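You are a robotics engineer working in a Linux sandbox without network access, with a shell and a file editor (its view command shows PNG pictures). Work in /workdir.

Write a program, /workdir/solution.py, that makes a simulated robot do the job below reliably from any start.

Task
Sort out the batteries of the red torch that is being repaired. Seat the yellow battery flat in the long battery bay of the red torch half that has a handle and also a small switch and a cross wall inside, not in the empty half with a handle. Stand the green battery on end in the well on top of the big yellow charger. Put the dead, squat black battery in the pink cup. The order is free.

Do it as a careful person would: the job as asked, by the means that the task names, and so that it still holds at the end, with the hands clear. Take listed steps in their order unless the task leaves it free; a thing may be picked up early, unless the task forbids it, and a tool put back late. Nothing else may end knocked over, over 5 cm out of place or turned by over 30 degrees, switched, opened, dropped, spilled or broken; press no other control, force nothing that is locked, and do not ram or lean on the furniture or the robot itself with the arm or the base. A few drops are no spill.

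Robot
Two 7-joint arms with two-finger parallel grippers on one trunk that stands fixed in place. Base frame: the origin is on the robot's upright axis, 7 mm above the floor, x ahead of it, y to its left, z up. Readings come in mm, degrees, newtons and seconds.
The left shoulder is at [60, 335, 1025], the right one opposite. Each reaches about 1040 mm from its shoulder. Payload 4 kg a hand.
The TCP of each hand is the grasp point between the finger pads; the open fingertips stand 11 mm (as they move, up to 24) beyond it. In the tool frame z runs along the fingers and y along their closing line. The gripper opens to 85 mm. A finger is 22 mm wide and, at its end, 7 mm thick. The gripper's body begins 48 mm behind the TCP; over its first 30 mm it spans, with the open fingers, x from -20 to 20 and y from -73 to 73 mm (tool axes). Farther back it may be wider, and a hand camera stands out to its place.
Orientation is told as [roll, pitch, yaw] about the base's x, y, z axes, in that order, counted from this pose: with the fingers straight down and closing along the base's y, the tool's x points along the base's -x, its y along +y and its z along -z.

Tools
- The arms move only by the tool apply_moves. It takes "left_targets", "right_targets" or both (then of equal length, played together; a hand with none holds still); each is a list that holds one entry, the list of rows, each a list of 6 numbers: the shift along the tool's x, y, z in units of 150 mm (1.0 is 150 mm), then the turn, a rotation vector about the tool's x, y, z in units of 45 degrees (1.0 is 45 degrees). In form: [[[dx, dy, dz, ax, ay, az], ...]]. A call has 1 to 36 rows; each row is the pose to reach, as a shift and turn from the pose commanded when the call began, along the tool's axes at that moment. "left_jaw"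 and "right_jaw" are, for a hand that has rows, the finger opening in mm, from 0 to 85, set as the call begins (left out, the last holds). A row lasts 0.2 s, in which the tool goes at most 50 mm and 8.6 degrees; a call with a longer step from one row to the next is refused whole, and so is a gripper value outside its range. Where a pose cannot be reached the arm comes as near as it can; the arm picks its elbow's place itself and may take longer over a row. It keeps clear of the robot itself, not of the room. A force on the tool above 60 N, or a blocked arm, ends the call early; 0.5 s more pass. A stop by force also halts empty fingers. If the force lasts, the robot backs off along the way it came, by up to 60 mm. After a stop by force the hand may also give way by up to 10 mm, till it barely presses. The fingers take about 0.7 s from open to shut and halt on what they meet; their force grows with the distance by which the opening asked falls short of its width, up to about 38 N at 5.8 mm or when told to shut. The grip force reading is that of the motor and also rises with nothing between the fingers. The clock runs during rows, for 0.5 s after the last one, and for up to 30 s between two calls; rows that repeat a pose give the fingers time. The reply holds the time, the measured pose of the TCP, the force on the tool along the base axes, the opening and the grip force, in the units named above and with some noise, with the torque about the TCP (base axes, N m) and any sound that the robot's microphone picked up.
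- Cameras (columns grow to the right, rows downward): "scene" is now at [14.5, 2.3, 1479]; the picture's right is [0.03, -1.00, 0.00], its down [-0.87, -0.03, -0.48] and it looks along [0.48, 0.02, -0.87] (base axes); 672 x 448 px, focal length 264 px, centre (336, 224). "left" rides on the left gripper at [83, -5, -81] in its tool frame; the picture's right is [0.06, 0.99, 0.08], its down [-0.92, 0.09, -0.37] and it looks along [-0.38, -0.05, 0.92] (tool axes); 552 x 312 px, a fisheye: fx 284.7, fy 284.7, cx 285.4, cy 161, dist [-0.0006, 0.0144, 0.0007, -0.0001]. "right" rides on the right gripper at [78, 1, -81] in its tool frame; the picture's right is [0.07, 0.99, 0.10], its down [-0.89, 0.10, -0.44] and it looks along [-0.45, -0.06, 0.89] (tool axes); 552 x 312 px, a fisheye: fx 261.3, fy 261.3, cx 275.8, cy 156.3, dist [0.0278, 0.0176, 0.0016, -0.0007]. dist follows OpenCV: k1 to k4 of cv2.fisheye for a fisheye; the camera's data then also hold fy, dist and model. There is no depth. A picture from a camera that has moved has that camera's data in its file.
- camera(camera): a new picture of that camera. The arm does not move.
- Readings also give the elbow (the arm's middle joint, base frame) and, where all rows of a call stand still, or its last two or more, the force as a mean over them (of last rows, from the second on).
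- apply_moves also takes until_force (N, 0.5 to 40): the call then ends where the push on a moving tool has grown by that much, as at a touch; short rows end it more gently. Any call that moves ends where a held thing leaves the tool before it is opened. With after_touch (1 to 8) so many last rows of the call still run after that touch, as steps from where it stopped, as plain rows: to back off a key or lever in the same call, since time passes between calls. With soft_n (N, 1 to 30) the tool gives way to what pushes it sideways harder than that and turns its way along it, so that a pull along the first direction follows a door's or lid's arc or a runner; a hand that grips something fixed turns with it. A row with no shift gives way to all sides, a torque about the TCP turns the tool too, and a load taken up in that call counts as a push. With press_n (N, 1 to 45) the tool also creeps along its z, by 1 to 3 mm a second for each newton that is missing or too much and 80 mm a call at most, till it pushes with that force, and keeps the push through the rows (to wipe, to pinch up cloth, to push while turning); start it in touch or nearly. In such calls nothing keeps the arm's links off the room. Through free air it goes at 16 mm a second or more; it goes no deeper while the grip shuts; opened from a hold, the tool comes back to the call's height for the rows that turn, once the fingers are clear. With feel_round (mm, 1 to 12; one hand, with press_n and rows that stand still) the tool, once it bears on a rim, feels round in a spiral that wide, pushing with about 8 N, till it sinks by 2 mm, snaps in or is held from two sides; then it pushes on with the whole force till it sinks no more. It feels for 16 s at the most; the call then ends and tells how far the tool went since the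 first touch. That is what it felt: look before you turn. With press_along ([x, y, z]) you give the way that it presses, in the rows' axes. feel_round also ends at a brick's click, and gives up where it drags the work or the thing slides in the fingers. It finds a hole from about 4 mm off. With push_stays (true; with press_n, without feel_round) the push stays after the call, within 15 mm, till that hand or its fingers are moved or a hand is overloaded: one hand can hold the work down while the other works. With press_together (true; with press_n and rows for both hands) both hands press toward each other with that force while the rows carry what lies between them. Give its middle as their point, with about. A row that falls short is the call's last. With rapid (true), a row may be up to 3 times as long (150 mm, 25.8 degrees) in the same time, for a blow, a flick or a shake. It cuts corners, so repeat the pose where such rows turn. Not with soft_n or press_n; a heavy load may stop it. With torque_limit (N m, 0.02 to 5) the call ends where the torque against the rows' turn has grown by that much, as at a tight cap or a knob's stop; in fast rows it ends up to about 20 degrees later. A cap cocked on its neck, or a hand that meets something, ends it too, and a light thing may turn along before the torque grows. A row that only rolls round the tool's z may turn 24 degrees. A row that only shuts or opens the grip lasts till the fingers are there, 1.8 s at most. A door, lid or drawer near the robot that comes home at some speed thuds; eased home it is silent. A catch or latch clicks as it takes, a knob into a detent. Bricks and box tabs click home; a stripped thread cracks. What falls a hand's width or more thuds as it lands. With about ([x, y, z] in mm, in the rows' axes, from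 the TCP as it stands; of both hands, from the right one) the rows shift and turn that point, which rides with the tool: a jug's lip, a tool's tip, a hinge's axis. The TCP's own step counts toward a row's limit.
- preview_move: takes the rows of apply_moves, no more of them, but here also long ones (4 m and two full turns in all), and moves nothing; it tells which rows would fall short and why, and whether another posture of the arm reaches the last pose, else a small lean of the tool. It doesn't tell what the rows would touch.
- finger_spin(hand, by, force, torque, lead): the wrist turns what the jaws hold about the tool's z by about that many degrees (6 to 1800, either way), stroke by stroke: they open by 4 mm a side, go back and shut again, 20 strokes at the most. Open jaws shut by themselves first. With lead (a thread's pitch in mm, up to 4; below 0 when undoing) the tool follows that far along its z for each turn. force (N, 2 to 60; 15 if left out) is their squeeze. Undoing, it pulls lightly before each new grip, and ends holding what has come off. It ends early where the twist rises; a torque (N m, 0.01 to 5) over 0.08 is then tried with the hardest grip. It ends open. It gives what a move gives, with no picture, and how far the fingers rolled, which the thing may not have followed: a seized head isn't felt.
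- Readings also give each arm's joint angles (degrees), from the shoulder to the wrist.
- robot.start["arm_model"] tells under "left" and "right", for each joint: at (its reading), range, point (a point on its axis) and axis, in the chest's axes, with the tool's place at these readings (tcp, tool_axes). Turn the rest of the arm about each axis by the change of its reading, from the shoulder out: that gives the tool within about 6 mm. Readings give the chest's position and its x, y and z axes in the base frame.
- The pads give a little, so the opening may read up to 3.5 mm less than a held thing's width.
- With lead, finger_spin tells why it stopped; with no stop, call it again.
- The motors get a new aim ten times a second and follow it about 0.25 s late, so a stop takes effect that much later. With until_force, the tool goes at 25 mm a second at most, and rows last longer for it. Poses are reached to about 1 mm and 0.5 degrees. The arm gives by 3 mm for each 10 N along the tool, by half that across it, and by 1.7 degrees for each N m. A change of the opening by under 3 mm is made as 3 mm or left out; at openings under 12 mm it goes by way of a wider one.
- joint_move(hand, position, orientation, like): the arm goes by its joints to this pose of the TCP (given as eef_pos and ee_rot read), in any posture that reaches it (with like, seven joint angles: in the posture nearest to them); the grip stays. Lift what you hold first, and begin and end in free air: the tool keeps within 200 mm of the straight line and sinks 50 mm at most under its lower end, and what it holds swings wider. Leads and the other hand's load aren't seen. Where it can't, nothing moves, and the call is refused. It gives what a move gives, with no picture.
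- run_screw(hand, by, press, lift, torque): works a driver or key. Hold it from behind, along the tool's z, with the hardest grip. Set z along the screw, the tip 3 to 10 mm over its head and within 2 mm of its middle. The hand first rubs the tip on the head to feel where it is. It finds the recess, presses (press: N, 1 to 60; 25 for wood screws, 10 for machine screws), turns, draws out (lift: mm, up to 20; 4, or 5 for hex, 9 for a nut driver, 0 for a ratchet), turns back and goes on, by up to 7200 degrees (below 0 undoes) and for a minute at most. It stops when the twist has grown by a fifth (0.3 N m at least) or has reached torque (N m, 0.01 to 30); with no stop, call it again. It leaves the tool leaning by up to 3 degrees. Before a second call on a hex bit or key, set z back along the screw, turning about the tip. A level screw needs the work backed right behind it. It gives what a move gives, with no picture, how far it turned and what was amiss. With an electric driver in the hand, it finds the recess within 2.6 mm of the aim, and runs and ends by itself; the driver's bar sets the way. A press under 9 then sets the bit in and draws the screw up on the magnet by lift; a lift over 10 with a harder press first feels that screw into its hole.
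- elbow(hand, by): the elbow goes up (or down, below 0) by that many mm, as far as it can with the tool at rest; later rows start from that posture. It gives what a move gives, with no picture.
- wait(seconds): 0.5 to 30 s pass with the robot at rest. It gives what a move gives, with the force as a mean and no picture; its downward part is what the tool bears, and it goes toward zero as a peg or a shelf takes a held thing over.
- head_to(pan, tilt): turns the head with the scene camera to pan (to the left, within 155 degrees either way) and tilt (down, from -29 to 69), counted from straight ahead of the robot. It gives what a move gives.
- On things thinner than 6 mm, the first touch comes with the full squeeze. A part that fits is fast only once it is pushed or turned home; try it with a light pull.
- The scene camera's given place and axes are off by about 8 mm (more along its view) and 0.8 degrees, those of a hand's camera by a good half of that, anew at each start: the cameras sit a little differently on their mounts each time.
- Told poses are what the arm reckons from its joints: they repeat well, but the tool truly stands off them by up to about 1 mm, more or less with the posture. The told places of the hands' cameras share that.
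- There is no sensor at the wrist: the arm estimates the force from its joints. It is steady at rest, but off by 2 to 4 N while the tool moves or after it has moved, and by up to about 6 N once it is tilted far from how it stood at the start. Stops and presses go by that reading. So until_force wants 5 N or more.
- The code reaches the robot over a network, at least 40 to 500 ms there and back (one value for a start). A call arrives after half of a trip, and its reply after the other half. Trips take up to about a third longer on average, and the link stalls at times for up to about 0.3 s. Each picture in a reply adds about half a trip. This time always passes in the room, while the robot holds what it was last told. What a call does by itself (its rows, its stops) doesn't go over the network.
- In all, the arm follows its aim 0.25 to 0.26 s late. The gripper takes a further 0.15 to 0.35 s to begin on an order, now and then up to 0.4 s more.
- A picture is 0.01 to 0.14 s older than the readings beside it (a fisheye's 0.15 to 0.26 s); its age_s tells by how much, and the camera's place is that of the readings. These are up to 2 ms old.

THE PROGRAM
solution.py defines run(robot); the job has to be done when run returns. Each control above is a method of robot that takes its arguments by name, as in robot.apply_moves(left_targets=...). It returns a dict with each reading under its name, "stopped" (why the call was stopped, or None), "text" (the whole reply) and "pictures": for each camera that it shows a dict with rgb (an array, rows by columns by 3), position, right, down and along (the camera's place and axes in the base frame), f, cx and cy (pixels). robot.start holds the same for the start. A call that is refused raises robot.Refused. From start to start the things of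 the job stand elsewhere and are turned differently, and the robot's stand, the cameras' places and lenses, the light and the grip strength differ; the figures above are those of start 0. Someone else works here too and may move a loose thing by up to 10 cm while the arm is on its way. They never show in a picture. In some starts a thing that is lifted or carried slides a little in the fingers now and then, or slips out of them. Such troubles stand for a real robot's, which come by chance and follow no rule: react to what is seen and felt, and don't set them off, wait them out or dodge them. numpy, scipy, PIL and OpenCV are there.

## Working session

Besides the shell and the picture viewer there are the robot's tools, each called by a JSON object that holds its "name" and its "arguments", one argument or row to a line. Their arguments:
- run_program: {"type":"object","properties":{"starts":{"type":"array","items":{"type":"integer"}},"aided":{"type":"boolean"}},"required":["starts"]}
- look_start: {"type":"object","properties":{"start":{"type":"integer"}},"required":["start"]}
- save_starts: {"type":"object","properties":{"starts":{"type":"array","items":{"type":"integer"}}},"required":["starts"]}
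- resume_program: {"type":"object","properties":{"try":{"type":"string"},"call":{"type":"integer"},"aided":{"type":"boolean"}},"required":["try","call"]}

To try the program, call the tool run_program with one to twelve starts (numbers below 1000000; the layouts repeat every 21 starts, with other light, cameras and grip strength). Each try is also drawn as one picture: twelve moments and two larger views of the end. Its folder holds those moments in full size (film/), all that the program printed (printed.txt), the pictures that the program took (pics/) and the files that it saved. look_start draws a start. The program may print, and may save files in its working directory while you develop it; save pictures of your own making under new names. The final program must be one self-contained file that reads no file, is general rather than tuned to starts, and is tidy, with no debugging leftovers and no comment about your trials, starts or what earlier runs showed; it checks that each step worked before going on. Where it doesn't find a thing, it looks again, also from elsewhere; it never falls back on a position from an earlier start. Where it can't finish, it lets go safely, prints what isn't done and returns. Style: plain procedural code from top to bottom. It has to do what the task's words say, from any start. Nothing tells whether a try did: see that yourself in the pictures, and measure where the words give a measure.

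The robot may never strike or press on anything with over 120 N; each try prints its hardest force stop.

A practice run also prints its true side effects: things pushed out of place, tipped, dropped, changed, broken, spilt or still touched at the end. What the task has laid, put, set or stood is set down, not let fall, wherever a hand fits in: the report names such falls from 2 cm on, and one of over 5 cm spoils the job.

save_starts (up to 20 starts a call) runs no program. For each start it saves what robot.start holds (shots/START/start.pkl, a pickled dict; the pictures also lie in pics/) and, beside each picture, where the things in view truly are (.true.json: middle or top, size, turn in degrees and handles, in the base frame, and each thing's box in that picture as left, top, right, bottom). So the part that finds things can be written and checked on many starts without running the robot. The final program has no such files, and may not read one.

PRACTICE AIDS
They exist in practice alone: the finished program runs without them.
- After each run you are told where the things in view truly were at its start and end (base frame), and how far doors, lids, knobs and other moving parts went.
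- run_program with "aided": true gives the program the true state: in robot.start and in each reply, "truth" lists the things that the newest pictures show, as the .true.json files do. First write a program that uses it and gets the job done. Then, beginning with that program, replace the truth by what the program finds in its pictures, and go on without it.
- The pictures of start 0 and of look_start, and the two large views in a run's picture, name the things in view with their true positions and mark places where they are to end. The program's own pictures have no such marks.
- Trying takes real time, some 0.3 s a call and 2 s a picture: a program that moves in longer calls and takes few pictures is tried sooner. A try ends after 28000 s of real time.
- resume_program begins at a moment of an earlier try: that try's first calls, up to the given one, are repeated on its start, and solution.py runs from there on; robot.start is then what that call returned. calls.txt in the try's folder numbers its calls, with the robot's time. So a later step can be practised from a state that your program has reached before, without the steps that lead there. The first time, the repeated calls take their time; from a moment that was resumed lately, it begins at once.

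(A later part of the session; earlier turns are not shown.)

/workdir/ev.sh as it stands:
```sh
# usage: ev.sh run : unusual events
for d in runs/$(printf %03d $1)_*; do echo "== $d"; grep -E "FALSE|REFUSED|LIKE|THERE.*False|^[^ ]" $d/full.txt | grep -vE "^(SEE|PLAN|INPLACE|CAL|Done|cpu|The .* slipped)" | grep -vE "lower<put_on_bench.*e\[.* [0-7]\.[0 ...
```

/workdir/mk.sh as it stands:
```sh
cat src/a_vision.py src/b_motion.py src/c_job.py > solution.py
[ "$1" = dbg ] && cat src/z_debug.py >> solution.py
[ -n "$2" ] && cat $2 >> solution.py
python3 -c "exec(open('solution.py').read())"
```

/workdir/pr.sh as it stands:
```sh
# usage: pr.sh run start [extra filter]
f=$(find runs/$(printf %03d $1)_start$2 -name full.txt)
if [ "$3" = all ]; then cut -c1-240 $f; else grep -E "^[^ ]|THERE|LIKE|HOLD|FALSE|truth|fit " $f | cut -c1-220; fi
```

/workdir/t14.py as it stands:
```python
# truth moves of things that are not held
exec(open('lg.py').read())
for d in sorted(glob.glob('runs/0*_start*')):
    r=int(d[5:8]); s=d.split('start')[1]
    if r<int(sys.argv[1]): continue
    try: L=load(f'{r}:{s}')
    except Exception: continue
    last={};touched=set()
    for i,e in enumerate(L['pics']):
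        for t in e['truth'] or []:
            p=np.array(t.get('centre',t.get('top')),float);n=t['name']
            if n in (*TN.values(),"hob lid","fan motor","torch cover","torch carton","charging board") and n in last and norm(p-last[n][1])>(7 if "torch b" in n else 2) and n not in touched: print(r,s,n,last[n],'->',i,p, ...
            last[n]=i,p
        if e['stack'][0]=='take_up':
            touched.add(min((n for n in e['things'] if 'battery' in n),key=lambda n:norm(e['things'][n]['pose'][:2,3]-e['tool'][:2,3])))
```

```bash
cd /workdir && bash ev.sh 22 | grep -v put_in_bay | cut -c1-120; grep -E "SEE|PLAN|THERE" runs/022_start46/full.txt | sed -n 10,24p | cut -c1-150
```

```text
== runs/022_start43
FAKE green battery [-21.5  12.8]
   THERE green battery p21 False 0/80 0/80 0/80 0/80 0/80 d[0. 0. 0.] r-0.0 <[517.7 424.  781.5] yaw3.7 upz+ lean0.0>
FAKE charger [-11.4   3.7]
REFUSED joint_move it found no way there; nothing moved
   THERE charger p27 False 20/143 19/133 9/147 7/139 24/147 d[0. 0. 0.] r0.0 <[523.6 719.7 766.5] yaw34.6 upz+ lean0.0>
FAKE yellow battery [-20.6  14.2]
   THERE yellow battery p37 False 0/80 0/80 0/80 0/80 7/80 d[0. 0. 0.] r0.0 <[604.6 -97.  781.5] yaw7.8 upz+ lean0.0>
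FAKE torch [-7.4 -9.5]
   THERE torch p43 False 12/70 21/87 18/68 11/69 12/71 d[0. 0. 0.] r0.0 <[552.1 236.2 766.5] yaw-70.3 upz+ lean0.0>
FAKE black battery [60.5 66.7]
   THERE black battery p53 False 0/80 0/80 0/80 0/80 0/80 d[0. 0. 0.] r0.0 <[ 635.9 -109.4  783.5] yaw7.3 upz+ lean0.0>
FAKE cup [-49.7  -5.5]
   THERE cup p67 False 0/24 0/26 0/22 0/24 0/25 d[0. 0. 0.] r-0.0 <[ 620.2 -365.   766.5] yaw-1.2 upz+ lean0.0>
== runs/022_start46
FAKE green battery [-3.7 11.4]
   THERE green battery p21 False 11/80 11/80 7/80 6/80 15/80 d[0. 0. 0.] r-0.0 <[569.  406.7 777.7] yaw13.5 upz+ lean0.0
FAKE charger [  8.9 -23.4]
   THERE charger p27 False 9/116 8/122 0/99 9/104 0/110 d[0. 0. 0.] r-0.0 <[631.4 640.1 762.7] yaw-40.6 upz+ lean0.0>
FAKE yellow battery [-11.3   4. ]
FAKE black battery [ 4.3 24.6]
   THERE black battery p45 False 7/80 4/80 9/80 9/80 9/80 d[0. 0. 0.] r0.0 <[ 600.  -171.7  779.7] yaw5.1 upz+ lean0.0>
FAKE cup [-10.3   6.2]
   THERE cup p57 False 6/26 4/27 6/23 0/25 8/28 d[0. 0. 0.] r0.0 <[ 653.  -378.5  762.7] yaw-9.8 upz+ lean0.0>
== runs/022_start49
FAKE green battery [ 2.3 11.8]
   THERE green battery p21 False 7/80 0/80 6/80 7/80 14/80 d[0. 0. 0.] r-0.0 <[616.3 299.2 771.9] yaw-1.7 upz+ lean0.0>
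FAKE charger [ -4.5 -89.9]
REFUSED joint_move it found no way there; nothing moved
   THERE charger p27 False 9/53 9/56 8/45 8/48 9/54 d[0. 0. 0.] r0.0 <[636.8 435.6 756.9] yaw-125.5 upz+ lean0.0>
FAKE yellow battery [-19.4  15.8]
   THERE yellow battery p39 False 0/80 0/80 0/80 0/80 0/80 d[0. 0. 0.] r0.0 <[ 634.5 -218.4  771.9] yaw-6.8 upz+ lean0.0
FAKE torch [ 14.8 -47.8]
   THERE torch p45 False 0/49 0/52 0/47 0/47 0/50 d[0. 0. 0.] r-0.0 <[605.9 109.3 756.9] yaw-97.7 upz+ lean0.0>
FAKE black battery [36.5 82.3]
   THERE black battery p55 False 0/80 0/80 0/80 0/80 0/80 d[0. 0. 0.] r-0.0 <[ 633.7 -211.   773.9] yaw-4.8 upz+ lean0.0
FAKE cup [ -2.9 -24.8]
   THERE cup p69 False 0/25 0/27 0/22 0/25 0/25 d[0. 0. 0.] r-0.0 <[ 655.  -513.1  756.9] yaw-6.0 upz+ lean0.0>
== runs/022_start53
FAKE green battery [ 3.6 11.4]
   THERE green battery p21 False 12/80 0/80 12/80 12/80 13/80 d[0. 0. 0.] r-0.0 <[577.6 298.6 777.7] yaw173.8 upz+ lean0
FAKE charger [  1.1 -25. ]
   THERE charger p27 False 14/83 16/84 12/82 14/80 15/84 d[0. 0. 0.] r-0.0 <[709.  443.1 762.7] yaw-69.0 upz+ lean0.0>
FAKE yellow battery [-37.7  32.8]
   THERE yellow battery p43 False 0/80 0/80 0/80 0/80 0/80 d[0. 0. 0.] r-0.0 <[ 571.3 -169.5  777.7] yaw0.6 upz+ lean0.0
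FAKE torch [ -5.7 -10.5]
  mv c224 t456.9 go<cross l [ 588.1 -197.8  936.2] e[  0.2  -0.3 -39.2] 0.1 w16.8  LOST 
  mv c255 t516.7 go<cross l [ 587.6 -198.3  936.2] e[ -0.5   0.1 -39. ] 0.3 w20.8  LOST 
FAKE black battery [33.6 37. ]
   THERE black battery p66 False 6/80 7/80 4/80 0/80 5/80 d[0. 0. 0.] r0.0 <[ 584.  -222.8  779.7] yaw1.6 upz+ lean0.0>
FAKE cup [-19.9 -45.9]
  mv c387 t774.0 go<cross r [ 581.6 -215.2  929.1] e[-0.2 -0.3 -7.4] 0.4 w23.7  LOST 
   THERE green battery p26 True 76/80 74/80 76/80 76/80 76/80 d[0.2 0.2 0.5] r0.0 <[572.8 395.4 778.2] yaw4.1 upz+ lean0.0>
   THERE charger p27 False 9/116 8/122 0/99 9/104 0/110 d[0. 0. 0.] r-0.0 <[631.4 640.1 762.7] yaw-40.6 upz+ lean0.0>
SEE charger [28, 29] [631.4 640.1 762.7] (0.892, <[622.5 663.2 762.7] yaw-35.9 upz+ lean0.0>, 0.989)
   THERE charger p30 True 114/116 110/116 110/114 110/115 111/116 d[ 0.8 -0.   0.4] r-0.4 <[623.3 663.2 763.1] yaw-36.2 upz+ lean0.0>
SEE charger [31, 32] [623.3 663.2 763.1] (0.837, <[622.6 663.5 762.7] yaw-35.9 upz+ lean0.0>, 0.992)
SEE torch [33, 34] [622.4 234.4 762.7] (0.897, <[597.4 225.8 762.7] yaw-85.6 upz+ lean0.0>, 1.01)
SEE yellow battery [35, 36] [ 656.  -120.   810.2] (0.972, <[ 648.  -133.4  777.7] yaw-7.8 upz+ lean0.0>, 0.999)
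PLAN {cost:16.6, hand:left, grip:<[-7.6  0.  20.6] yaw0.0 upz- lean20.0>, width:44, goal:<[ 0.  0. 20.] yaw0.0 upz+ lean0.0>, name:yellow battery, tar
PLAN {cost:13.7, hand:left, grip:<[-19.7   0.   23. ] yaw0.0 upz- lean15.0>, width:44, goal:<[ 0.  0. 20.] yaw0.0 upz+ lean0.0>, name:yellow battery, 
   THERE yellow battery p37 True 41/80 47/80 37/80 0/80 42/80 d[ 3.6 -3.  -0.3] r2.8 <[ 640.3 -132.4  777.3] yaw-8.6 upz+ lean0.0>
   THERE torch p38 True 51/56 51/56 51/56 51/55 52/57 d[0.2 0.  0.3] r-0.1 <[597.6 225.8 763. ] yaw-85.7 upz+ lean0.0>
SEE torch [39, 40] [597.6 225.8 763. ] (0.819, <[595.5 229.3 763. ] yaw-85.0 upz+ lean0.0>, 1)
SEE cup [41, 42] [ 710.  -378.   762.7] (0.893, <[ 663.3 -384.7  762.7] yaw0.7 upz+ lean0.0>, 0.999)
SEE black battery [43, 44] [ 630.  -188.   779.7] (0.796, <[ 595.7 -196.4  779.7] yaw-6.6 upz+ lean0.0>, 0.984)
PLAN None
```

```bash
cd /workdir && bash mk.sh dbg
```

```text
(no output)
```

{"name": "run_program", "arguments": {
  "starts": [44,45,47,48,50,51,52,54,55,56,57,58],
  "aided": true
}}

```text
start 44: the program ran to its end; ended at 574 s after 280 calls; force stops 0; side effects: none; picture: runs/023_start44/film.png
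truly, at the start (base frame, mm): yellow battery middle [557.0, -319.0, 781.0], turned -19.0 degrees; torch battery bay top [578.0, 43.0, 771.0], turned -97.0 degrees; green battery middle [551.0, 193.0, 781.0], turned -92.0 degrees; charger well top [649.0, 426.0, 797.0], turned 100.0 degrees; tool stand middle [1243.0, 219.0, 792.0], turned 32.0 degrees; black battery middle [495.0, -371.0, 783.0], turned -108.0 degrees; heap s cup top [501.0, -594.0, 770.0], turned -82.0 degrees; motor shaft middle [585.0, -253.0, 803.0], turned to 0.0 degrees (shut 0.0, open 360.0); torch strap middle [475.0, -428.0, 767.0], its own corners [[518.0, -481.0, 767.0], [451.0, -363.0, 767.0], [433.0, -373.0, 763.0], [500.0, -491.0, 767.0]], 100% lying open; black wire middle [509.0, -255.0, 768.0]; red wire middle [518.0, -260.0, 767.0]; mains cable middle [444.0, -380.0, 748.0]; torn strap end middle [573.0, -368.0, 767.0], its own corners [[550.0, -371.0, 767.0], [588.0, -384.0, 767.0], [595.0, -365.0, 767.0], [557.0, -352.0, 767.0]], 100% lying open; fan motor middle [609.0, -188.0, 817.0], turned -110.0 degrees; charging board middle [566.0, -255.0, 769.0], turned -35.0 degrees; torch cover middle [599.0, -448.0, 779.0], turned -27.0 degrees
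truly, at the end (base frame, mm): yellow battery middle [578.0, 44.0, 786.0], turned -96.0 degrees; torch battery bay top [578.0, 43.0, 771.0], turned -96.0 degrees; green battery middle [648.0, 426.0, 844.0], turned 102.0 degrees; charger well top [649.0, 426.0, 797.0], turned 100.0 degrees; tool stand middle [1243.0, 219.0, 792.0], turned 32.0 degrees; black battery middle [501.0, -596.0, 795.0], turned 149.0 degrees; heap s cup top [501.0, -594.0, 770.0], turned -82.0 degrees; plastic cup middle [501.0, -594.0, 811.0], turned -82.0 degrees; torch strap middle [475.0, -428.0, 767.0], its own corners [[518.0, -481.0, 768.0], [451.0, -363.0, 767.0], [433.0, -373.0, 763.0], [500.0, -491.0, 768.0]], 100% lying open
truly, parts that move: motor shaft turns from 0 (shut) to 360 (open) degrees: 0 at the start, 0 to 0 on the way, 0 at the end; charger switch slides from 0 (shut) to 12 (open) mm: 0 at the start, 0 to 0 on the way, 0 at the end; carton flap turns from 0 (shut) to 150 (open) degrees: -0 at the start, -0 to -0 on the way, -0 at the end; meter power key slides from 0 (shut) to 2 (open) mm: -0 at the start, -0 to -0 on the way, -0 at the end; plus contact spring slides from 0 (shut) to 3 (open) mm: -0 at the start, -0 to 1 on the way, 1 at the end; minus contact spring slides from 0 (shut) to 3 (open) mm: -0 at the start, -0 to 1 on the way, 1 at the end; torch switch slides from 0 (shut) to 8 (open) mm: 0 at the start, 0 to 0 on the way, 0 at the end; tool drawer slides from 0 (shut) to 260 (open) mm: -0 at the start, -0 to -0 on the way, -0 at the end
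The green battery slipped out of the fingers.
Done: the green battery into the charger.
Done: the yellow battery into the torch.
Done: the black battery into the cup.

start 45: the program ran to its end; ended at 498 s after 255 calls; force stops 0; side effects: none; picture: runs/023_start45/film.png
truly, at the start (base frame, mm): yellow battery middle [590.0, -115.0, 781.0], turned -7.0 degrees; torch battery bay top [536.0, 244.0, 770.0], turned -85.0 degrees; green battery middle [484.0, 395.0, 781.0], turned 23.0 degrees; charger well top [551.0, 644.0, 797.0], turned -91.0 degrees; tool stand middle [1155.0, 337.0, 792.0], turned -17.0 degrees; black battery middle [540.0, -178.0, 783.0], turned -96.0 degrees; heap s cup top [593.0, -374.0, 770.0], turned -86.0 degrees; torch case middle [559.0, 225.0, 779.0], turned -85.0 degrees; torch switch middle [512.0, 149.0, 782.0], slid to 0.0 (shut 0.0, open 8.0); motor lead middle [496.0, 60.0, 765.0]; fan motor middle [614.0, 24.0, 817.0], turned -98.0 degrees; pink wire middle [516.0, 502.0, 767.0]; cable offcut middle [670.0, 105.0, 769.0]; motor cable middle [515.0, 13.0, 767.0]; motor lead middle [527.0, 13.0, 768.0]; multimeter middle [745.0, 364.0, 789.0], turned 113.0 degrees
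truly, at the end (base frame, mm): yellow battery middle [538.0, 248.0, 786.0], turned -83.0 degrees; torch battery bay top [538.0, 246.0, 770.0], turned -83.0 degrees; green battery middle [550.0, 646.0, 844.0], turned 91.0 degrees; tool stand middle [1155.0, 337.0, 792.0], turned -17.0 degrees; black battery middle [598.0, -374.0, 795.0], turned 177.0 degrees; heap s cup top [596.0, -374.0, 770.0], turned -87.0 degrees; charger switch middle [480.0, 701.0, 845.0], slid to 0.0 (shut 0.0, open 12.0); battery charger middle [525.0, 649.0, 803.0], turned -89.0 degrees; pink wire middle [516.0, 502.0, 767.0]; black cable middle [429.0, 536.0, 746.0]
truly, parts that move: torch switch slides from 0 (shut) to 8 (open) mm: 0 at the start, 0 to 0 on the way, 0 at the end; charger switch slides from 0 (shut) to 12 (open) mm: 0 at the start, 0 to 0 on the way, 0 at the end; motor shaft turns from 0 (shut) to 360 (open) degrees: 0 at the start, 0 to 0 on the way, 0 at the end; carton flap turns from 0 (shut) to 150 (open) degrees: -0 at the start, -0 to -0 on the way, -0 at the end; meter power key slides from 0 (shut) to 2 (open) mm: -0 at the start, -0 to -0 on the way, -0 at the end; tool drawer slides from 0 (shut) to 260 (open) mm: -0 at the start, -0 to -0 on the way, -0 at the end; iron mains switch turns from -12 (shut) to 12 (open) degrees: -12 at the start, -12 to -12 on the way, -12 at the end; minus contact spring slides from 0 (shut) to 3 (open) mm: -0 at the start, -0 to 1 on the way, 1 at the end
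Done: the green battery into the charger.
Done: the yellow battery into the torch.
Done: the black battery into the cup.

start 47: the program ran to its end; ended at 716 s after 323 calls; force stops 0; side effects: none; picture: runs/023_start47/film.png
truly, at the start (base frame, mm): yellow battery middle [634.0, -137.0, 775.0], turned -7.0 degrees; torch battery bay top [518.0, 243.0, 765.0], turned -78.0 degrees; green battery middle [565.0, 384.0, 775.0], turned 15.0 degrees; charger well top [583.0, 670.0, 791.0], turned 73.0 degrees; tool stand middle [1160.0, 216.0, 786.0], turned 108.0 degrees; black battery middle [584.0, -201.0, 777.0], turned -96.0 degrees; heap s cup top [642.0, -422.0, 764.0], turned -78.0 degrees; torch case middle [543.0, 228.0, 773.0], turned -78.0 degrees; torch switch middle [506.0, 146.0, 776.0], slid to 0.0 (shut 0.0, open 8.0); red wire middle [583.0, -87.0, 761.0]; motor shaft middle [648.0, -67.0, 796.0], turned to 0.0 degrees (shut 0.0, open 360.0); motor cable middle [558.0, -9.0, 762.0]; motor lead middle [574.0, -13.0, 764.0]; fan motor middle [657.0, 1.0, 811.0], turned -98.0 degrees; motor lead middle [538.0, 52.0, 759.0]; charging board middle [629.0, -72.0, 763.0], turned -23.0 degrees
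truly, at the end (base frame, mm): yellow battery middle [514.0, 249.0, 780.0], turned -77.0 degrees; torch battery bay top [514.0, 247.0, 765.0], turned -77.0 degrees; green battery middle [583.0, 672.0, 839.0], turned -172.0 degrees; charger well top [583.0, 670.0, 791.0], turned 73.0 degrees; tool stand middle [1160.0, 216.0, 786.0], turned 108.0 degrees; black battery middle [643.0, -421.0, 789.0], turned 176.0 degrees; heap s cup top [642.0, -422.0, 764.0], turned -78.0 degrees; charger switch middle [635.0, 595.0, 840.0], slid to -0.0 (shut 0.0, open 12.0)
truly, parts that move: torch switch slides from 0 (shut) to 8 (open) mm: 0 at the start, 0 to 0 on the way, 0 at the end; motor shaft turns from 0 (shut) to 360 (open) degrees: 0 at the start, 0 to 0 on the way, 0 at the end; charger switch slides from 0 (shut) to 12 (open) mm: -0 at the start, -0 to -0 on the way, -0 at the end; meter power key slides from 0 (shut) to 2 (open) mm: -0 at the start, -0 to -0 on the way, -0 at the end; carton flap turns from 0 (shut) to 150 (open) degrees: -0 at the start, -0 to -0 on the way, -0 at the end; plus contact spring slides from 0 (shut) to 3 (open) mm: -0 at the start, -0 to 1.8 on the way, 1 at the end; minus contact spring slides from 0 (shut) to 3 (open) mm: -0 at the start, -0 to -0 on the way, -0 at the end; tool drawer slides from 0 (shut) to 260 (open) mm: -0 at the start, -0 to -0 on the way, -0 at the end
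The yellow battery slipped out of the fingers.
Done: the green battery into the charger.
Done: the yellow battery into the torch.
Done: the black battery into the cup.

start 48: the program ran to its end; ended at 529 s after 258 calls; force stops 0; side effects: none; picture: runs/023_start48/film.png
truly, at the start (base frame, mm): yellow battery middle [628.0, -245.0, 771.0], turned -15.0 degrees; torch battery bay top [621.0, 117.0, 761.0], turned -93.0 degrees; green battery middle [604.0, 248.0, 771.0], turned -18.0 degrees; tool stand middle [1318.0, 254.0, 782.0], turned -102.0 degrees; black battery middle [570.0, -302.0, 773.0], turned -104.0 degrees; heap s cup top [592.0, -527.0, 760.0], turned -107.0 degrees; torch case middle [641.0, 96.0, 769.0], turned -93.0 degrees; motor cable middle [583.0, -123.0, 767.0]; red wire middle [584.0, -190.0, 758.0]; motor shaft middle [651.0, -178.0, 793.0], turned to 0.0 degrees (shut 0.0, open 360.0); motor lead middle [582.0, -111.0, 759.0]; fan motor middle [670.0, -111.0, 807.0], turned -106.0 degrees; motor lead middle [559.0, -73.0, 755.0]
truly, at the end (base frame, mm): yellow battery middle [618.0, 123.0, 776.0], turned -92.0 degrees; torch battery bay top [617.0, 122.0, 761.0], turned -92.0 degrees; green battery middle [665.0, 572.0, 835.0], turned -63.0 degrees; charger well top [665.0, 570.0, 787.0], turned -66.0 degrees; tool stand middle [1318.0, 254.0, 782.0], turned -102.0 degrees; black battery middle [590.0, -528.0, 785.0], turned 149.0 degrees; heap s cup top [592.0, -527.0, 760.0], turned -107.0 degrees; plastic cup middle [592.0, -527.0, 801.0], turned -107.0 degrees
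truly, parts that move: motor shaft turns from 0 (shut) to 360 (open) degrees: 0 at the start, 0 to 0 on the way, 0 at the end; charger switch slides from 0 (shut) to 12 (open) mm: 0 at the start, 0 to 0 on the way, 0 at the end; carton flap turns from 0 (shut) to 150 (open) degrees: -0 at the start, -0 to -0 on the way, -0 at the end; meter power key slides from 0 (shut) to 2 (open) mm: -0 at the start, -0 to -0 on the way, -0 at the end; plus contact spring slides from 0 (shut) to 3 (open) mm: -0 at the start, -0 to -0 on the way, -0 at the end; minus contact spring slides from 0 (shut) to 3 (open) mm: -0 at the start, -0 to -0 on the way, -0 at the end; tool drawer slides from 0 (shut) to 260 (open) mm: -0 at the start, -0 to -0 on the way, -0 at the end; iron mains switch turns from -12 (shut) to 12 (open) degrees: -12 at the start, -12 to -12 on the way, -12 at the end
Done: the green battery into the charger.
Done: the yellow battery into the torch.
Done: the black battery into the cup.

start 50: the program ran to its end; ended at 566 s after 288 calls; force stops 0; side effects: none; picture: runs/023_start50/film.png
truly, at the start (base frame, mm): yellow battery middle [610.0, -264.0, 777.0], turned -17.0 degrees; torch battery bay top [621.0, 99.0, 766.0], turned -95.0 degrees; green battery middle [629.0, 256.0, 777.0], turned -5.0 degrees; charger well top [670.0, 514.0, 792.0], turned 129.0 degrees; tool stand middle [1304.0, 152.0, 788.0], turned 31.0 degrees; black battery middle [549.0, -317.0, 779.0], turned -106.0 degrees; heap s cup top [557.0, -544.0, 766.0], turned -107.0 degrees; torch case middle [641.0, 76.0, 775.0], turned -95.0 degrees; red wire middle [569.0, -206.0, 763.0]; motor shaft middle [636.0, -198.0, 798.0], turned to 0.0 degrees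 (shut 0.0, open 360.0); motor cable middle [562.0, -130.0, 763.0]; motor lead middle [574.0, -138.0, 766.0]; motor lead middle [564.0, -116.0, 763.0]; fan motor middle [658.0, -132.0, 813.0], turned -108.0 degrees; mains cable middle [497.0, -327.0, 743.0]; torch strap middle [530.0, -375.0, 762.0], its own corners [[575.0, -427.0, 763.0], [504.0, -311.0, 763.0], [487.0, -321.0, 759.0], [557.0, -437.0, 763.0]], 100% lying open
truly, at the end (base frame, mm): yellow battery middle [621.0, 101.0, 782.0], turned -95.0 degrees; torch battery bay top [621.0, 100.0, 766.0], turned -95.0 degrees; green battery middle [670.0, 514.0, 840.0], turned -41.0 degrees; charger well top [670.0, 514.0, 792.0], turned 129.0 degrees; tool stand middle [1304.0, 152.0, 788.0], turned 31.0 degrees; black battery middle [554.0, -537.0, 791.0], turned 147.0 degrees; heap s cup top [556.0, -539.0, 766.0], turned -106.0 degrees; plastic cup middle [556.0, -539.0, 807.0], turned -106.0 degrees
truly, parts that move: motor shaft turns from 0 (shut) to 360 (open) degrees: 0 at the start, 0 to 0 on the way, -0 at the end; charger switch slides from 0 (shut) to 12 (open) mm: 0 at the start, 0 to 0 on the way, 0 at the end; carton flap turns from 0 (shut) to 150 (open) degrees: -0 at the start, -0 to -0 on the way, -0 at the end; meter power key slides from 0 (shut) to 2 (open) mm: -0 at the start, -0 to -0 on the way, -0 at the end; plus contact spring slides from 0 (shut) to 3 (open) mm: -0 at the start, -0 to -0 on the way, -0 at the end; minus contact spring slides from 0 (shut) to 3 (open) mm: -0 at the start, -0 to -0 on the way, -0 at the end; tool drawer slides from 0 (shut) to 260 (open) mm: -0 at the start, -0 to -0 on the way, -0 at the end; torch switch slides from 0 (shut) to 8 (open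) mm: 0 at the start, 0 to 0 on the way, 0 at the end
The yellow battery slipped out of the fingers.
Done: the green battery into the charger.
Done: the yellow battery into the torch.
Done: the black battery into the cup.

start 51: the program ran to its end; ended at 574 s after 301 calls; force stops 0; side effects: none; picture: runs/023_start51/film.png
truly, at the start (base frame, mm): yellow battery middle [619.0, -141.0, 776.0], turned -7.0 degrees; torch battery bay top [567.0, 218.0, 766.0], turned -85.0 degrees; green battery middle [531.0, 338.0, 776.0], turned -7.0 degrees; tool stand middle [1249.0, 243.0, 787.0], turned 65.0 degrees; black battery middle [569.0, -205.0, 778.0], turned -96.0 degrees; heap s cup top [640.0, -424.0, 765.0], turned -71.0 degrees; motor shaft middle [634.0, -69.0, 802.0], turned to 0.0 degrees (shut 0.0, open 360.0); red wire middle [569.0, -91.0, 763.0]; fan motor middle [644.0, 0.0, 812.0], turned -98.0 degrees; motor cable middle [549.0, -18.0, 763.0]; motor lead middle [562.0, -22.0, 765.0]; motor lead middle [548.0, -4.0, 762.0]; torch case middle [590.0, 199.0, 774.0], turned -85.0 degrees; charging board middle [615.0, -77.0, 764.0], turned -23.0 degrees; mains cable middle [520.0, -224.0, 743.0]; torch strap middle [560.0, -264.0, 762.0], its own corners [[614.0, -308.0, 762.0], [524.0, -206.0, 762.0], [508.0, -219.0, 759.0], [598.0, -321.0, 763.0]], 100% lying open
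truly, at the end (base frame, mm): yellow battery middle [562.0, 221.0, 781.0], turned -87.0 degrees; torch battery bay top [562.0, 219.0, 766.0], turned -87.0 degrees; green battery middle [653.0, 531.0, 840.0], turned 105.0 degrees; charger well top [653.0, 534.0, 792.0], turned -77.0 degrees; tool stand middle [1249.0, 243.0, 787.0], turned 65.0 degrees; black battery middle [640.0, -424.0, 790.0], turned -180.0 degrees; heap s cup top [640.0, -424.0, 765.0], turned -71.0 degrees; charger switch middle [571.0, 573.0, 841.0], slid to 0.0 (shut 0.0, open 12.0)
truly, parts that move: motor shaft turns from 0 (shut) to 360 (open) degrees: 0 at the start, 0 to 0 on the way, 0 at the end; charger switch slides from 0 (shut) to 12 (open) mm: 0 at the start, 0 to 0 on the way, 0 at the end; torch switch slides from 0 (shut) to 8 (open) mm: 0 at the start, 0 to 0 on the way, 0 at the end; plus contact spring slides from 0 (shut) to 3 (open) mm: -0 at the start, -0 to 1 on the way, 1 at the end; minus contact spring slides from 0 (shut) to 3 (open) mm: -0 at the start, -0 to 1 on the way, 1 at the end; tool drawer slides from 0 (shut) to 260 (open) mm: -0 at the start, -0 to -0 on the way, -0 at the end; carton flap turns from 0 (shut) to 150 (open) degrees: -0 at the start, -0 to -0 on the way, -0 at the end; meter power key slides from 0 (shut) to 2 (open) mm: -0 at the start, -0 to -0 on the way, -0 at the end
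The green battery slipped out of the fingers.
Done: the green battery into the charger.
Done: the yellow battery into the torch.
Done: the black battery into the cup.

start 52: the program ran to its end; ended at 537 s after 255 calls; force stops 0; side effects: none; picture: runs/023_start52/film.png
truly, at the start (base frame, mm): yellow battery middle [584.0, -169.0, 773.0], turned -7.0 degrees; torch battery bay top [530.0, 190.0, 763.0], turned -85.0 degrees; green battery middle [499.0, 327.0, 773.0], turned -31.0 degrees; tool stand middle [1162.0, 345.0, 784.0], turned -51.0 degrees; black battery middle [534.0, -232.0, 775.0], turned -96.0 degrees; heap s cup top [564.0, -433.0, 762.0], turned -82.0 degrees; motor shaft middle [599.0, -97.0, 797.0], turned to 0.0 degrees (shut 0.0, open 360.0); fan motor middle [608.0, -28.0, 809.0], turned -98.0 degrees; motor cable middle [524.0, -53.0, 769.0]; red wire middle [534.0, -119.0, 760.0]; motor lead middle [526.0, -50.0, 762.0]; charging board middle [580.0, -104.0, 761.0], turned -23.0 degrees; motor lead middle [489.0, 19.0, 757.0]; mains cable middle [485.0, -251.0, 740.0]; torn strap end middle [609.0, -213.0, 759.0], its own corners [[588.0, -221.0, 759.0], [628.0, -226.0, 759.0], [630.0, -205.0, 759.0], [590.0, -200.0, 759.0]], 100% lying open; torch strap middle [525.0, -292.0, 759.0], its own corners [[579.0, -335.0, 759.0], [489.0, -233.0, 759.0], [473.0, -247.0, 756.0], [563.0, -349.0, 759.0]], 100% lying open
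truly, at the end (base frame, mm): yellow battery middle [528.0, 194.0, 778.0], turned -86.0 degrees; torch battery bay top [529.0, 193.0, 763.0], turned -86.0 degrees; green battery middle [539.0, 603.0, 837.0], turned 74.0 degrees; charger well top [539.0, 603.0, 789.0], turned 72.0 degrees; tool stand middle [1162.0, 345.0, 784.0], turned -51.0 degrees; black battery middle [563.0, -434.0, 787.0], turned 179.0 degrees; heap s cup top [564.0, -433.0, 762.0], turned -82.0 degrees; charger switch middle [589.0, 527.0, 838.0], slid to 0.0 (shut 0.0, open 12.0); plastic cup middle [564.0, -433.0, 803.0], turned -82.0 degrees; battery charger middle [561.0, 590.0, 796.0], turned 74.0 degrees; charger cord middle [510.0, 644.0, 791.0]
truly, parts that move: motor shaft turns from 0 (shut) to 360 (open) degrees: 0 at the start, 0 to 0 on the way, 0 at the end; charger switch slides from 0 (shut) to 12 (open) mm: 0 at the start, 0 to 0 on the way, 0 at the end; carton flap turns from 0 (shut) to 150 (open) degrees: -0 at the start, -0 to -0 on the way, -0 at the end; meter power key slides from 0 (shut) to 2 (open) mm: -0 at the start, -0 to -0 on the way, -0 at the end; plus contact spring slides from 0 (shut) to 3 (open) mm: -0 at the start, -0 to 1 on the way, 1 at the end; minus contact spring slides from 0 (shut) to 3 (open) mm: -0 at the start, -0 to 1 on the way, 1 at the end; tool drawer slides from 0 (shut) to 260 (open) mm: -0 at the start, -0 to -0 on the way, -0 at the end; iron mains switch turns from -12 (shut) to 12 (open) degrees: -12 at the start, -12 to -12 on the way, -12 at the end
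Done: the green battery into the charger.
Done: the yellow battery into the torch.
Done: the black battery into the cup.

start 54: the program ran to its end; ended at 690 s after 337 calls; force stops 0; side effects: none; picture: runs/023_start54/film.png
truly, at the start (base frame, mm): yellow battery middle [649.0, -157.0, 782.0], turned -6.0 degrees; torch battery bay top [588.0, 200.0, 771.0], turned -84.0 degrees; green battery middle [536.0, 360.0, 782.0], turned -159.0 degrees; charger well top [614.0, 645.0, 798.0], turned -76.0 degrees; tool stand middle [1225.0, 329.0, 793.0], turned 129.0 degrees; black battery middle [600.0, -222.0, 784.0], turned -95.0 degrees; heap s cup top [698.0, -407.0, 771.0], turned -103.0 degrees; black wire middle [588.0, -106.0, 768.0]; red wire middle [598.0, -108.0, 768.0]; motor cable middle [571.0, -31.0, 768.0]; motor lead middle [587.0, -34.0, 771.0]; motor shaft middle [662.0, -88.0, 803.0], turned to 0.0 degrees (shut 0.0, open 360.0); fan motor middle [670.0, -19.0, 818.0], turned -97.0 degrees; mains cable middle [552.0, -242.0, 749.0]; motor lead middle [551.0, 36.0, 766.0]; charging board middle [643.0, -93.0, 769.0], turned -22.0 degrees
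truly, at the end (base frame, mm): yellow battery middle [588.0, 202.0, 787.0], turned -83.0 degrees; torch battery bay top [589.0, 201.0, 771.0], turned -84.0 degrees; green battery middle [613.0, 648.0, 845.0], turned -74.0 degrees; charger well top [614.0, 645.0, 798.0], turned -76.0 degrees; tool stand middle [1225.0, 329.0, 793.0], turned 129.0 degrees; black battery middle [699.0, -407.0, 796.0], turned -179.0 degrees; charger switch middle [531.0, 682.0, 846.0], slid to 0.0 (shut 0.0, open 12.0)
truly, parts that move: motor shaft turns from 0 (shut) to 360 (open) degrees: 0 at the start, 0 to 0 on the way, 0 at the end; charger switch slides from 0 (shut) to 12 (open) mm: 0 at the start, 0 to 0 on the way, 0 at the end; meter power key slides from 0 (shut) to 2 (open) mm: -0 at the start, -0 to -0 on the way, -0 at the end; carton flap turns from 0 (shut) to 150 (open) degrees: -0 at the start, -0 to -0 on the way, -0 at the end; plus contact spring slides from 0 (shut) to 3 (open) mm: -0 at the start, -0 to -0 on the way, -0 at the end; tool drawer slides from 0 (shut) to 260 (open) mm: -0 at the start, -0 to -0 on the way, -0 at the end; minus contact spring slides from 0 (shut) to 3 (open) mm: -0 at the start, -0 to -0 on the way, -0 at the end; torch switch slides from 0 (shut) to 8 (open) mm: 0 at the start, 0 to 0 on the way, 0 at the end
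The yellow battery slipped out of the fingers.
The yellow battery slipped out of the fingers.
The black battery slipped out of the fingers.
Done: the green battery into the charger.
Done: the yellow battery into the torch.
Done: the black battery into the cup.

start 55: the program ran to its end; ended at 762 s after 326 calls; force stops 0; side effects: none; picture: runs/023_start55/film.png
truly, at the start (base frame, mm): yellow battery middle [536.0, -265.0, 772.0], turned -17.0 degrees; torch battery bay top [544.0, 98.0, 761.0], turned -95.0 degrees; green battery middle [513.0, 291.0, 772.0], turned -93.0 degrees; charger well top [591.0, 535.0, 787.0], turned -26.0 degrees; tool stand middle [1264.0, 230.0, 782.0], turned -83.0 degrees; black battery middle [475.0, -319.0, 773.0], turned -106.0 degrees; heap s cup top [496.0, -546.0, 760.0], turned -93.0 degrees; torch case middle [563.0, 76.0, 769.0], turned -95.0 degrees; motor lead middle [476.0, -56.0, 755.0]; fan motor middle [583.0, -131.0, 807.0], turned -108.0 degrees; motor cable middle [482.0, -122.0, 758.0]; motor shaft middle [562.0, -197.0, 795.0], turned to 0.0 degrees (shut 0.0, open 360.0); black wire middle [485.0, -203.0, 758.0]; motor lead middle [510.0, -146.0, 764.0]; red wire middle [495.0, -207.0, 758.0]
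truly, at the end (base frame, mm): yellow battery middle [546.0, 103.0, 776.0], turned -95.0 degrees; torch battery bay top [545.0, 102.0, 761.0], turned -95.0 degrees; green battery middle [594.0, 535.0, 835.0], turned 156.0 degrees; charger well top [591.0, 535.0, 787.0], turned -26.0 degrees; tool stand middle [1264.0, 230.0, 782.0], turned -83.0 degrees; black battery middle [495.0, -547.0, 785.0], turned 148.0 degrees; heap s cup top [495.0, -547.0, 760.0], turned -92.0 degrees; charger switch middle [509.0, 495.0, 836.0], slid to 0.0 (shut 0.0, open 12.0); plastic cup middle [495.0, -547.0, 802.0], turned -92.0 degrees; battery charger middle [575.0, 514.0, 794.0], turned -24.0 degrees
truly, parts that move: motor shaft turns from 0 (shut) to 360 (open) degrees: 0 at the start, 0 to 0 on the way, 0 at the end; charger switch slides from 0 (shut) to 12 (open) mm: 0 at the start, 0 to 0 on the way, 0 at the end; carton flap turns from 0 (shut) to 150 (open) degrees: -0 at the start, -0 to -0 on the way, -0 at the end; meter power key slides from 0 (shut) to 2 (open) mm: -0 at the start, -0 to -0 on the way, -0 at the end; plus contact spring slides from 0 (shut) to 3 (open) mm: -0 at the start, -0 to -0 on the way, -0 at the end; tool drawer slides from 0 (shut) to 260 (open) mm: -0 at the start, -0 to -0 on the way, -0 at the end; minus contact spring slides from 0 (shut) to 3 (open) mm: -0 at the start, -0 to -0 on the way, -0 at the end; torch switch slides from 0 (shut) to 8 (open) mm: 0 at the start, 0 to 0 on the way, 0 at the end
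The yellow battery slipped out of the fingers.
The yellow battery slipped out of the fingers.
Done: the green battery into the charger.
Done: the yellow battery into the torch.
Done: the black battery into the cup.

start 56: the program ran to its end; ended at 598 s after 307 calls; force stops 0; side effects: none; picture: runs/023_start56/film.png
truly, at the start (base frame, mm): yellow battery middle [580.0, -143.0, 772.0], turned -7.0 degrees; torch battery bay top [528.0, 216.0, 762.0], turned -85.0 degrees; green battery middle [509.0, 370.0, 772.0], turned 8.0 degrees; charger well top [499.0, 619.0, 788.0], turned -171.0 degrees; tool stand middle [1182.0, 230.0, 783.0], turned 168.0 degrees; black battery middle [529.0, -206.0, 774.0], turned -96.0 degrees; heap s cup top [611.0, -394.0, 761.0], turned -81.0 degrees; motor shaft middle [596.0, -57.0, 811.0], turned to 0.0 degrees (shut 0.0, open 360.0); black wire middle [520.0, -90.0, 759.0]; red wire middle [530.0, -93.0, 759.0]; motor cable middle [512.0, -19.0, 760.0]; motor lead middle [513.0, -15.0, 759.0]; torch case middle [551.0, 198.0, 770.0], turned -85.0 degrees; charging board middle [576.0, -78.0, 760.0], turned -23.0 degrees; fan motor middle [607.0, 13.0, 804.0], turned -99.0 degrees; mains cable middle [481.0, -225.0, 739.0]
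truly, at the end (base frame, mm): yellow battery middle [523.0, 222.0, 777.0], turned -85.0 degrees; torch battery bay top [522.0, 221.0, 762.0], turned -85.0 degrees; green battery middle [496.0, 619.0, 836.0], turned 11.0 degrees; charger well top [499.0, 619.0, 788.0], turned -171.0 degrees; tool stand middle [1182.0, 230.0, 783.0], turned 168.0 degrees; black battery middle [607.0, -388.0, 786.0], turned -178.0 degrees; heap s cup top [609.0, -392.0, 761.0], turned -82.0 degrees; charger switch middle [544.0, 698.0, 837.0], slid to 0.0 (shut 0.0, open 12.0); battery charger middle [500.0, 645.0, 795.0], turned -169.0 degrees
truly, parts that move: motor shaft turns from 0 (shut) to 360 (open) degrees: 0 at the start, 0 to 0 on the way, 0 at the end; charger switch slides from 0 (shut) to 12 (open) mm: 0 at the start, 0 to 0 on the way, 0 at the end; meter power key slides from 0 (shut) to 2 (open) mm: -0 at the start, -0 to -0 on the way, -0 at the end; carton flap turns from 0 (shut) to 150 (open) degrees: -0 at the start, -0 to -0 on the way, -0 at the end; plus contact spring slides from 0 (shut) to 3 (open) mm: -0 at the start, -0 to 1 on the way, 1 at the end; tool drawer slides from 0 (shut) to 260 (open) mm: -0 at the start, -0 to -0 on the way, -0 at the end; minus contact spring slides from 0 (shut) to 3 (open) mm: -0 at the start, -0 to 1 on the way, 1 at the end; torch switch slides from 0 (shut) to 8 (open) mm: 0 at the start, 0 to 0 on the way, 0 at the end
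The black battery slipped out of the fingers.
The black battery slipped out of the fingers.
Done: the green battery into the charger.
Done: the yellow battery into the torch.
Done: the black battery into the cup.

start 57: the program ran to its end; ended at 558 s after 264 calls; force stops 0; side effects: none; picture: runs/023_start57/film.png
truly, at the start (base frame, mm): yellow battery middle [659.0, -206.0, 766.0], turned -7.0 degrees; torch battery bay top [605.0, 153.0, 756.0], turned -85.0 degrees; green battery middle [585.0, 311.0, 766.0], turned -7.0 degrees; charger well top [597.0, 601.0, 782.0], turned -136.0 degrees; tool stand middle [1246.0, 191.0, 777.0], turned 118.0 degrees; black battery middle [609.0, -269.0, 768.0], turned -96.0 degrees; heap s cup top [680.0, -463.0, 755.0], turned -68.0 degrees; black wire middle [598.0, -153.0, 753.0]; red wire middle [609.0, -156.0, 752.0]; motor cable middle [581.0, -74.0, 753.0]; pink wire middle [585.0, 411.0, 752.0]; motor lead middle [615.0, -89.0, 759.0]; torch case middle [628.0, 134.0, 764.0], turned -85.0 degrees; motor shaft middle [673.0, -136.0, 788.0], turned to 0.0 degrees (shut 0.0, open 360.0); mains cable middle [560.0, -289.0, 733.0]; motor lead middle [565.0, -15.0, 750.0]
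truly, at the end (base frame, mm): yellow battery middle [603.0, 158.0, 771.0], turned -85.0 degrees; torch battery bay top [603.0, 156.0, 756.0], turned -85.0 degrees; green battery middle [598.0, 600.0, 829.0], turned 45.0 degrees; charger well top [597.0, 601.0, 782.0], turned -136.0 degrees; tool stand middle [1246.0, 191.0, 777.0], turned 118.0 degrees; black battery middle [677.0, -459.0, 780.0], turned 179.0 degrees; heap s cup top [679.0, -462.0, 755.0], turned -68.0 degrees
truly, parts that move: motor shaft turns from 0 (shut) to 360 (open) degrees: 0 at the start, 0 to 0 on the way, 0 at the end; carton flap turns from 0 (shut) to 150 (open) degrees: -0 at the start, -0 to -0 on the way, -0 at the end; charger switch slides from 0 (shut) to 12 (open) mm: 0 at the start, 0 to 0 on the way, 0 at the end; meter power key slides from 0 (shut) to 2 (open) mm: -0 at the start, -0 to -0 on the way, -0 at the end; plus contact spring slides from 0 (shut) to 3 (open) mm: -0 at the start, -0 to -0 on the way, -0 at the end; minus contact spring slides from 0 (shut) to 3 (open) mm: -0 at the start, -0 to -0 on the way, -0 at the end; tool drawer slides from 0 (shut) to 260 (open) mm: 0 at the start, 0 to 0 on the way, 0 at the end; torch switch slides from 0 (shut) to 8 (open) mm: 0 at the start, 0 to 0 on the way, 0 at the end
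Done: the green battery into the charger.
Done: the yellow battery into the torch.
Done: the black battery into the cup.

start 58: the program ran to its end; ended at 620 s after 260 calls; force stops 0; side effects: none; picture: runs/023_start58/film.png
truly, at the start (base frame, mm): yellow battery middle [664.0, -168.0, 776.0], turned -5.0 degrees; torch battery bay top [597.0, 189.0, 766.0], turned -83.0 degrees; green battery middle [570.0, 349.0, 776.0], turned 15.0 degrees; charger well top [599.0, 635.0, 792.0], turned -160.0 degrees; tool stand middle [1257.0, 357.0, 787.0], turned -136.0 degrees; black battery middle [616.0, -233.0, 778.0], turned -94.0 degrees; heap s cup top [677.0, -429.0, 765.0], turned -75.0 degrees; motor cable middle [589.0, -47.0, 763.0]; red wire middle [612.0, -120.0, 762.0]; motor lead middle [602.0, -52.0, 766.0]; motor lead middle [574.0, -17.0, 762.0]; motor shaft middle [675.0, -98.0, 797.0], turned to 0.0 degrees (shut 0.0, open 360.0); fan motor middle [683.0, -29.0, 812.0], turned -96.0 degrees; torch case middle [621.0, 171.0, 774.0], turned -83.0 degrees; charging board middle [657.0, -104.0, 764.0], turned -21.0 degrees; mains cable middle [568.0, -254.0, 743.0]
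truly, at the end (base frame, mm): yellow battery middle [597.0, 191.0, 781.0], turned -83.0 degrees; torch battery bay top [597.0, 190.0, 766.0], turned -83.0 degrees; green battery middle [597.0, 635.0, 840.0], turned 103.0 degrees; charger well top [599.0, 635.0, 792.0], turned -160.0 degrees; tool stand middle [1257.0, 357.0, 787.0], turned -136.0 degrees; black battery middle [677.0, -431.0, 790.0], turned 179.0 degrees; heap s cup top [677.0, -429.0, 765.0], turned -75.0 degrees
truly, parts that move: motor shaft turns from 0 (shut) to 360 (open) degrees: 0 at the start, 0 to 0 on the way, 0 at the end; carton flap turns from 0 (shut) to 150 (open) degrees: -0 at the start, -0 to -0 on the way, -0 at the end; meter power key slides from 0 (shut) to 2 (open) mm: -0 at the start, -0 to -0 on the way, -0 at the end; charger switch slides from 0 (shut) to 12 (open) mm: 0 at the start, 0 to 0 on the way, 0 at the end; plus contact spring slides from 0 (shut) to 3 (open) mm: -0 at the start, -0 to -0 on the way, -0 at the end; tool drawer slides from 0 (shut) to 260 (open) mm: -0 at the start, -0 to -0 on the way, -0 at the end; minus contact spring slides from 0 (shut) to 3 (open) mm: -0 at the start, -0 to -0 on the way, -0 at the end; torch switch slides from 0 (shut) to 8 (open) mm: 0 at the start, 0 to 0 on the way, 0 at the end
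Done: the green battery into the charger.
Done: the yellow battery into the torch.
Done: the black battery into the cup.
```

```bash
cd /workdir && ls runs | tail -3 && bash ev.sh 23 | grep -v "lower<put_in_bay" | cut -c1-125
```

```text
023_start56
023_start57
023_start58
== runs/023_start44
  mv c89 t183.9 go<cross l [552.9 227.  897.7] e[-0.3  0.3 -0.5] 0.3 w10.9  LOST 
== runs/023_start45
== runs/023_start47
  mv c133 t298.0 go<cross l [ 626.  -135.9  931.2] e[ -0.6   0.6 -39.4] 0.1 w18.2  LOST 
  mv c180 t407.6 lower<press_home l [519.6 232.6 815.1] e[0.1 0.8 9.1] 0.1 w0.0  TOUCH 
== runs/023_start48
== runs/023_start50
  mv c136 t269.7 go<cross l [ 587.7 -256.   936.2] e[  0.4   0.1 -17. ] 0.2 w9.6  LOST 
  mv c253 t508.6 lower<put_in_cup r [ 556.6 -544.8  842. ] e[ 0.3 -0.1  8.3] 0.2 w34.4  TOUCH 
== runs/023_start51
   THERE green battery p21 False 0/80 0/80 0/80 32/80 0/80 d[0. 0. 0.] r-0.0 <[531.6 337.5 776.3] yaw-7.4 upz+ lean0.0>
  mv c110 t210.0 go<cross l [528.6 345.9 893. ] e[-0.   0.4 -5.5] 0.3 w18.5  LOST 
  mv c198 t381.6 lower<press_home l [567.2 212.  815.9] e[-0.2  0.2  6.9] 0.1 w0.0  TOUCH 
== runs/023_start52
== runs/023_start54
  mv c135 t279.3 go<cross l [ 642.2 -156.8  937.2] e[  0.1   0.6 -33. ] 0.3 w15.3  LOST 
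  mv c165 t341.0 go<cross l [ 639.5 -157.6  937.2] e[ -0.2  -0.1 -37.5] 0.3 w29.5  LOST 
  mv c242 t504.9 go<cross r [ 606.  -221.7  847.6] e[-0.1 -0.4  0.4] 0.2 w34.9  LOST 
== runs/023_start55
  mv c96 t233.1 lower<put_in_well l [584.4 537.8 869.2] e[ 0.4 -0.  40.7] 0.3 w43.9  TOUCH 
  mv c98 t241.1 put_in_well l [584.8 537.8 909.9] e[  2.1   1.  -38.3] 0.4 w43.9  it sank and bears again, or is held from tw
  mv c136 t325.5 go<cross l [ 528.8 -262.3  927.1] e[  0.4   0.2 -33.4] 0.4 w16.8  LOST 
  mv c166 t396.6 go<cross l [ 528.2 -260.9  927.1] e[-0.2 -0.  -3.1] 0.3 w28.3  LOST 
== runs/023_start56
  mv c153 t307.6 lower<press_home l [529.  208.2 811.8] e[-0.6 -0.3  6.5] 0.0 w0.0  TOUCH 
  mv c185 t370.8 go<cross r [ 535.5 -208.1  837.4] e[ 0.3 -0.3  0.5] 0.1 w36.3  LOST 
  mv c209 t417.3 go<cross r [ 533.3 -208.8  837.9] e[ 0.6 -0.2  1.1] 0.3 w35.9  LOST 
== runs/023_start57
== runs/023_start58
```

```bash
cd /workdir && python3 t14.py 23 | cut -c1-170; bash pr.sh 23 51 | sed -n 4,14p | cut -c1-170; bash pr.sh 23 55 | sed -n 4,16p | cut -c1-170
```

```text
23 45 heap s cup (44, array([ 593., -374.,  770.])) -> 45 [ 596. -374.  770.] ['view_spot', 'locate']
23 50 fan motor (37, array([ 658., -132.,  813.])) -> 46 [ 663. -117.  809.] ['view_spot', 'locate']
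23 50 heap s cup (49, array([ 557., -544.,  766.])) -> 50 [ 556. -539.  766.] ['view_spot', 'locate']
23 51 green battery (20, array([531., 338., 776.])) -> 21 [561. 342. 776.] ['take_up']
23 56 torch battery bay (30, array([528., 216., 762.])) -> 31 [522. 221. 762.] ['view_spot', 'locate']
23 56 heap s cup (54, array([ 611., -394.,  761.])) -> 55 [ 609. -392.  761.] ['view_spot', 'locate']
SEE green battery [19, 20] [505.7 358.9 776.3] (0.975, <[531.6 337.5 776.3] yaw-7.4 upz+ lean0.0>, 1)
PLAN {cost:5.25, hand:left, grip:<[-32.7   0.   12.1] yaw0.0 upz- lean25.0>, width:44, goal:<[ 0.   0.  79.5] yaw0.0 upx- lean0.0>, name:green battery, target:charger, he
     truth 21 green b [561 342 776] -7 0; charger [653 534 792] -77 
   THERE green battery p21 False 0/80 0/80 0/80 32/80 0/80 d[0. 0. 0.] r-0.0 <[531.6 337.5 776.3] yaw-7.4 upz+ lean0.0>
SEE charger [22, 23] [652.8 534.4 761.3] (0.891, <[653.  534.8 761.3] yaw-75.4 upz+ lean0.0>, 0.994)
INPLACE green battery False 
SEE green battery [24, 25] [531.6 337.5 776.3] (0.981, <[561.6 341.4 776.3] yaw-7.4 upz+ lean0.0>, 1)
PLAN {cost:5.95, hand:left, grip:<[-33.5   0.   11.7] yaw0.0 upz- lean30.0>, width:44, goal:<[ 0.   0.  79.5] yaw0.0 upx- lean0.0>, name:green battery, target:charger, he
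     truth 26 green b [561 342 776] -7 0; charger [653 534 792] -77 
   THERE green battery p26 True 73/80 75/80 67/80 71/80 71/80 d[0.4 0.2 1.2] r0.2 <[562.  341.5 777.5] yaw-7.1 upz+ lean0.0>
  mv c110 t210.0 go<cross l [528.6 345.9 893. ] e[-0.   0.4 -5.5] 0.3 j[ 15  21  28 127 -79  17  89] F[0.2, -1.5, 0.1] w18.5 FALSE stopped in row 6 (left hand): the held 
SEE green battery [19, 20] [508.9 310.3 771.5] (0.971, <[512.9 291.3 771.5] yaw-93.6 upz+ lean0.0>, 1)
PLAN {cost:1.46, hand:left, grip:<[-34.2   0.   11.2] yaw0.0 upz- lean35.0>, width:44, goal:<[ 0.   0.  79.5] yaw180.0 upx- lean0.0>, name:green battery, target:charger, 
     truth 21 green b [513 291 772] -93 0
   THERE green battery p21 True 76/80 77/80 79/80 76/80 77/80 d[-0.   0.1  0. ] r0.1 <[512.9 291.4 771.5] yaw-93.5 upz+ lean0.0>
     truth 22 green b [591 535 903] -24 92; charger [591 535 787] -26 
   HOLD green battery p22 None 52/54 52/54 50/54 53/56 28/54 16/66 15/48 d[0.9 0.1 0.5] r[ 0.  -7.6 -0.1] <[589.7 535.4 903.1] yaw156.4 upx- lean7.7>
   THERE charger p22 True 112/117 112/117 113/117 112/117 113/117 d[ 0.2 -0.  -0.2] r-0.4 <[590.2 535.3 756.3] yaw-24.1 upz+ lean0.0>
  mv c96 t233.1 lower<put_in_well l [584.4 537.8 869.2] e[ 0.4 -0.  40.7] 0.3 j[-42  35   2 107 -75  46 -52] F[0.0, 0.2, -0.6] w43.9 FALSE stopped in row 13 (left hand): 
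  mv c98 t241.1 put_in_well l [584.8 537.8 909.9] e[  2.1   1.  -38.3] 0.4 j[-43  40   0 107 -79  44 -45] F[-1.3, -0.2, 2.4] w43.9 FALSE stopped in row 10 (left hand): it
SEE charger [23, 24] [590.2 535.3 756.3] (0.832, <[590.1 535.2 756.5] yaw-23.7 upz+ lean0.0>, 0.995)
   fit is_in_place green battery pics[23, 24] (<[595.2 535.  834.6] yaw-24.1 upx- lean5.0>, 1, 55/60) d[ 2.   1.1 -1.2] r[ 0.3  1.  -0.4]
INPLACE green battery True 
SEE torch [25, 26] [532.6  96.4 756.5] (0.796, <[543.2  97.9 756.5] yaw-94.8 upz+ lean0.0>, 1.01)
```

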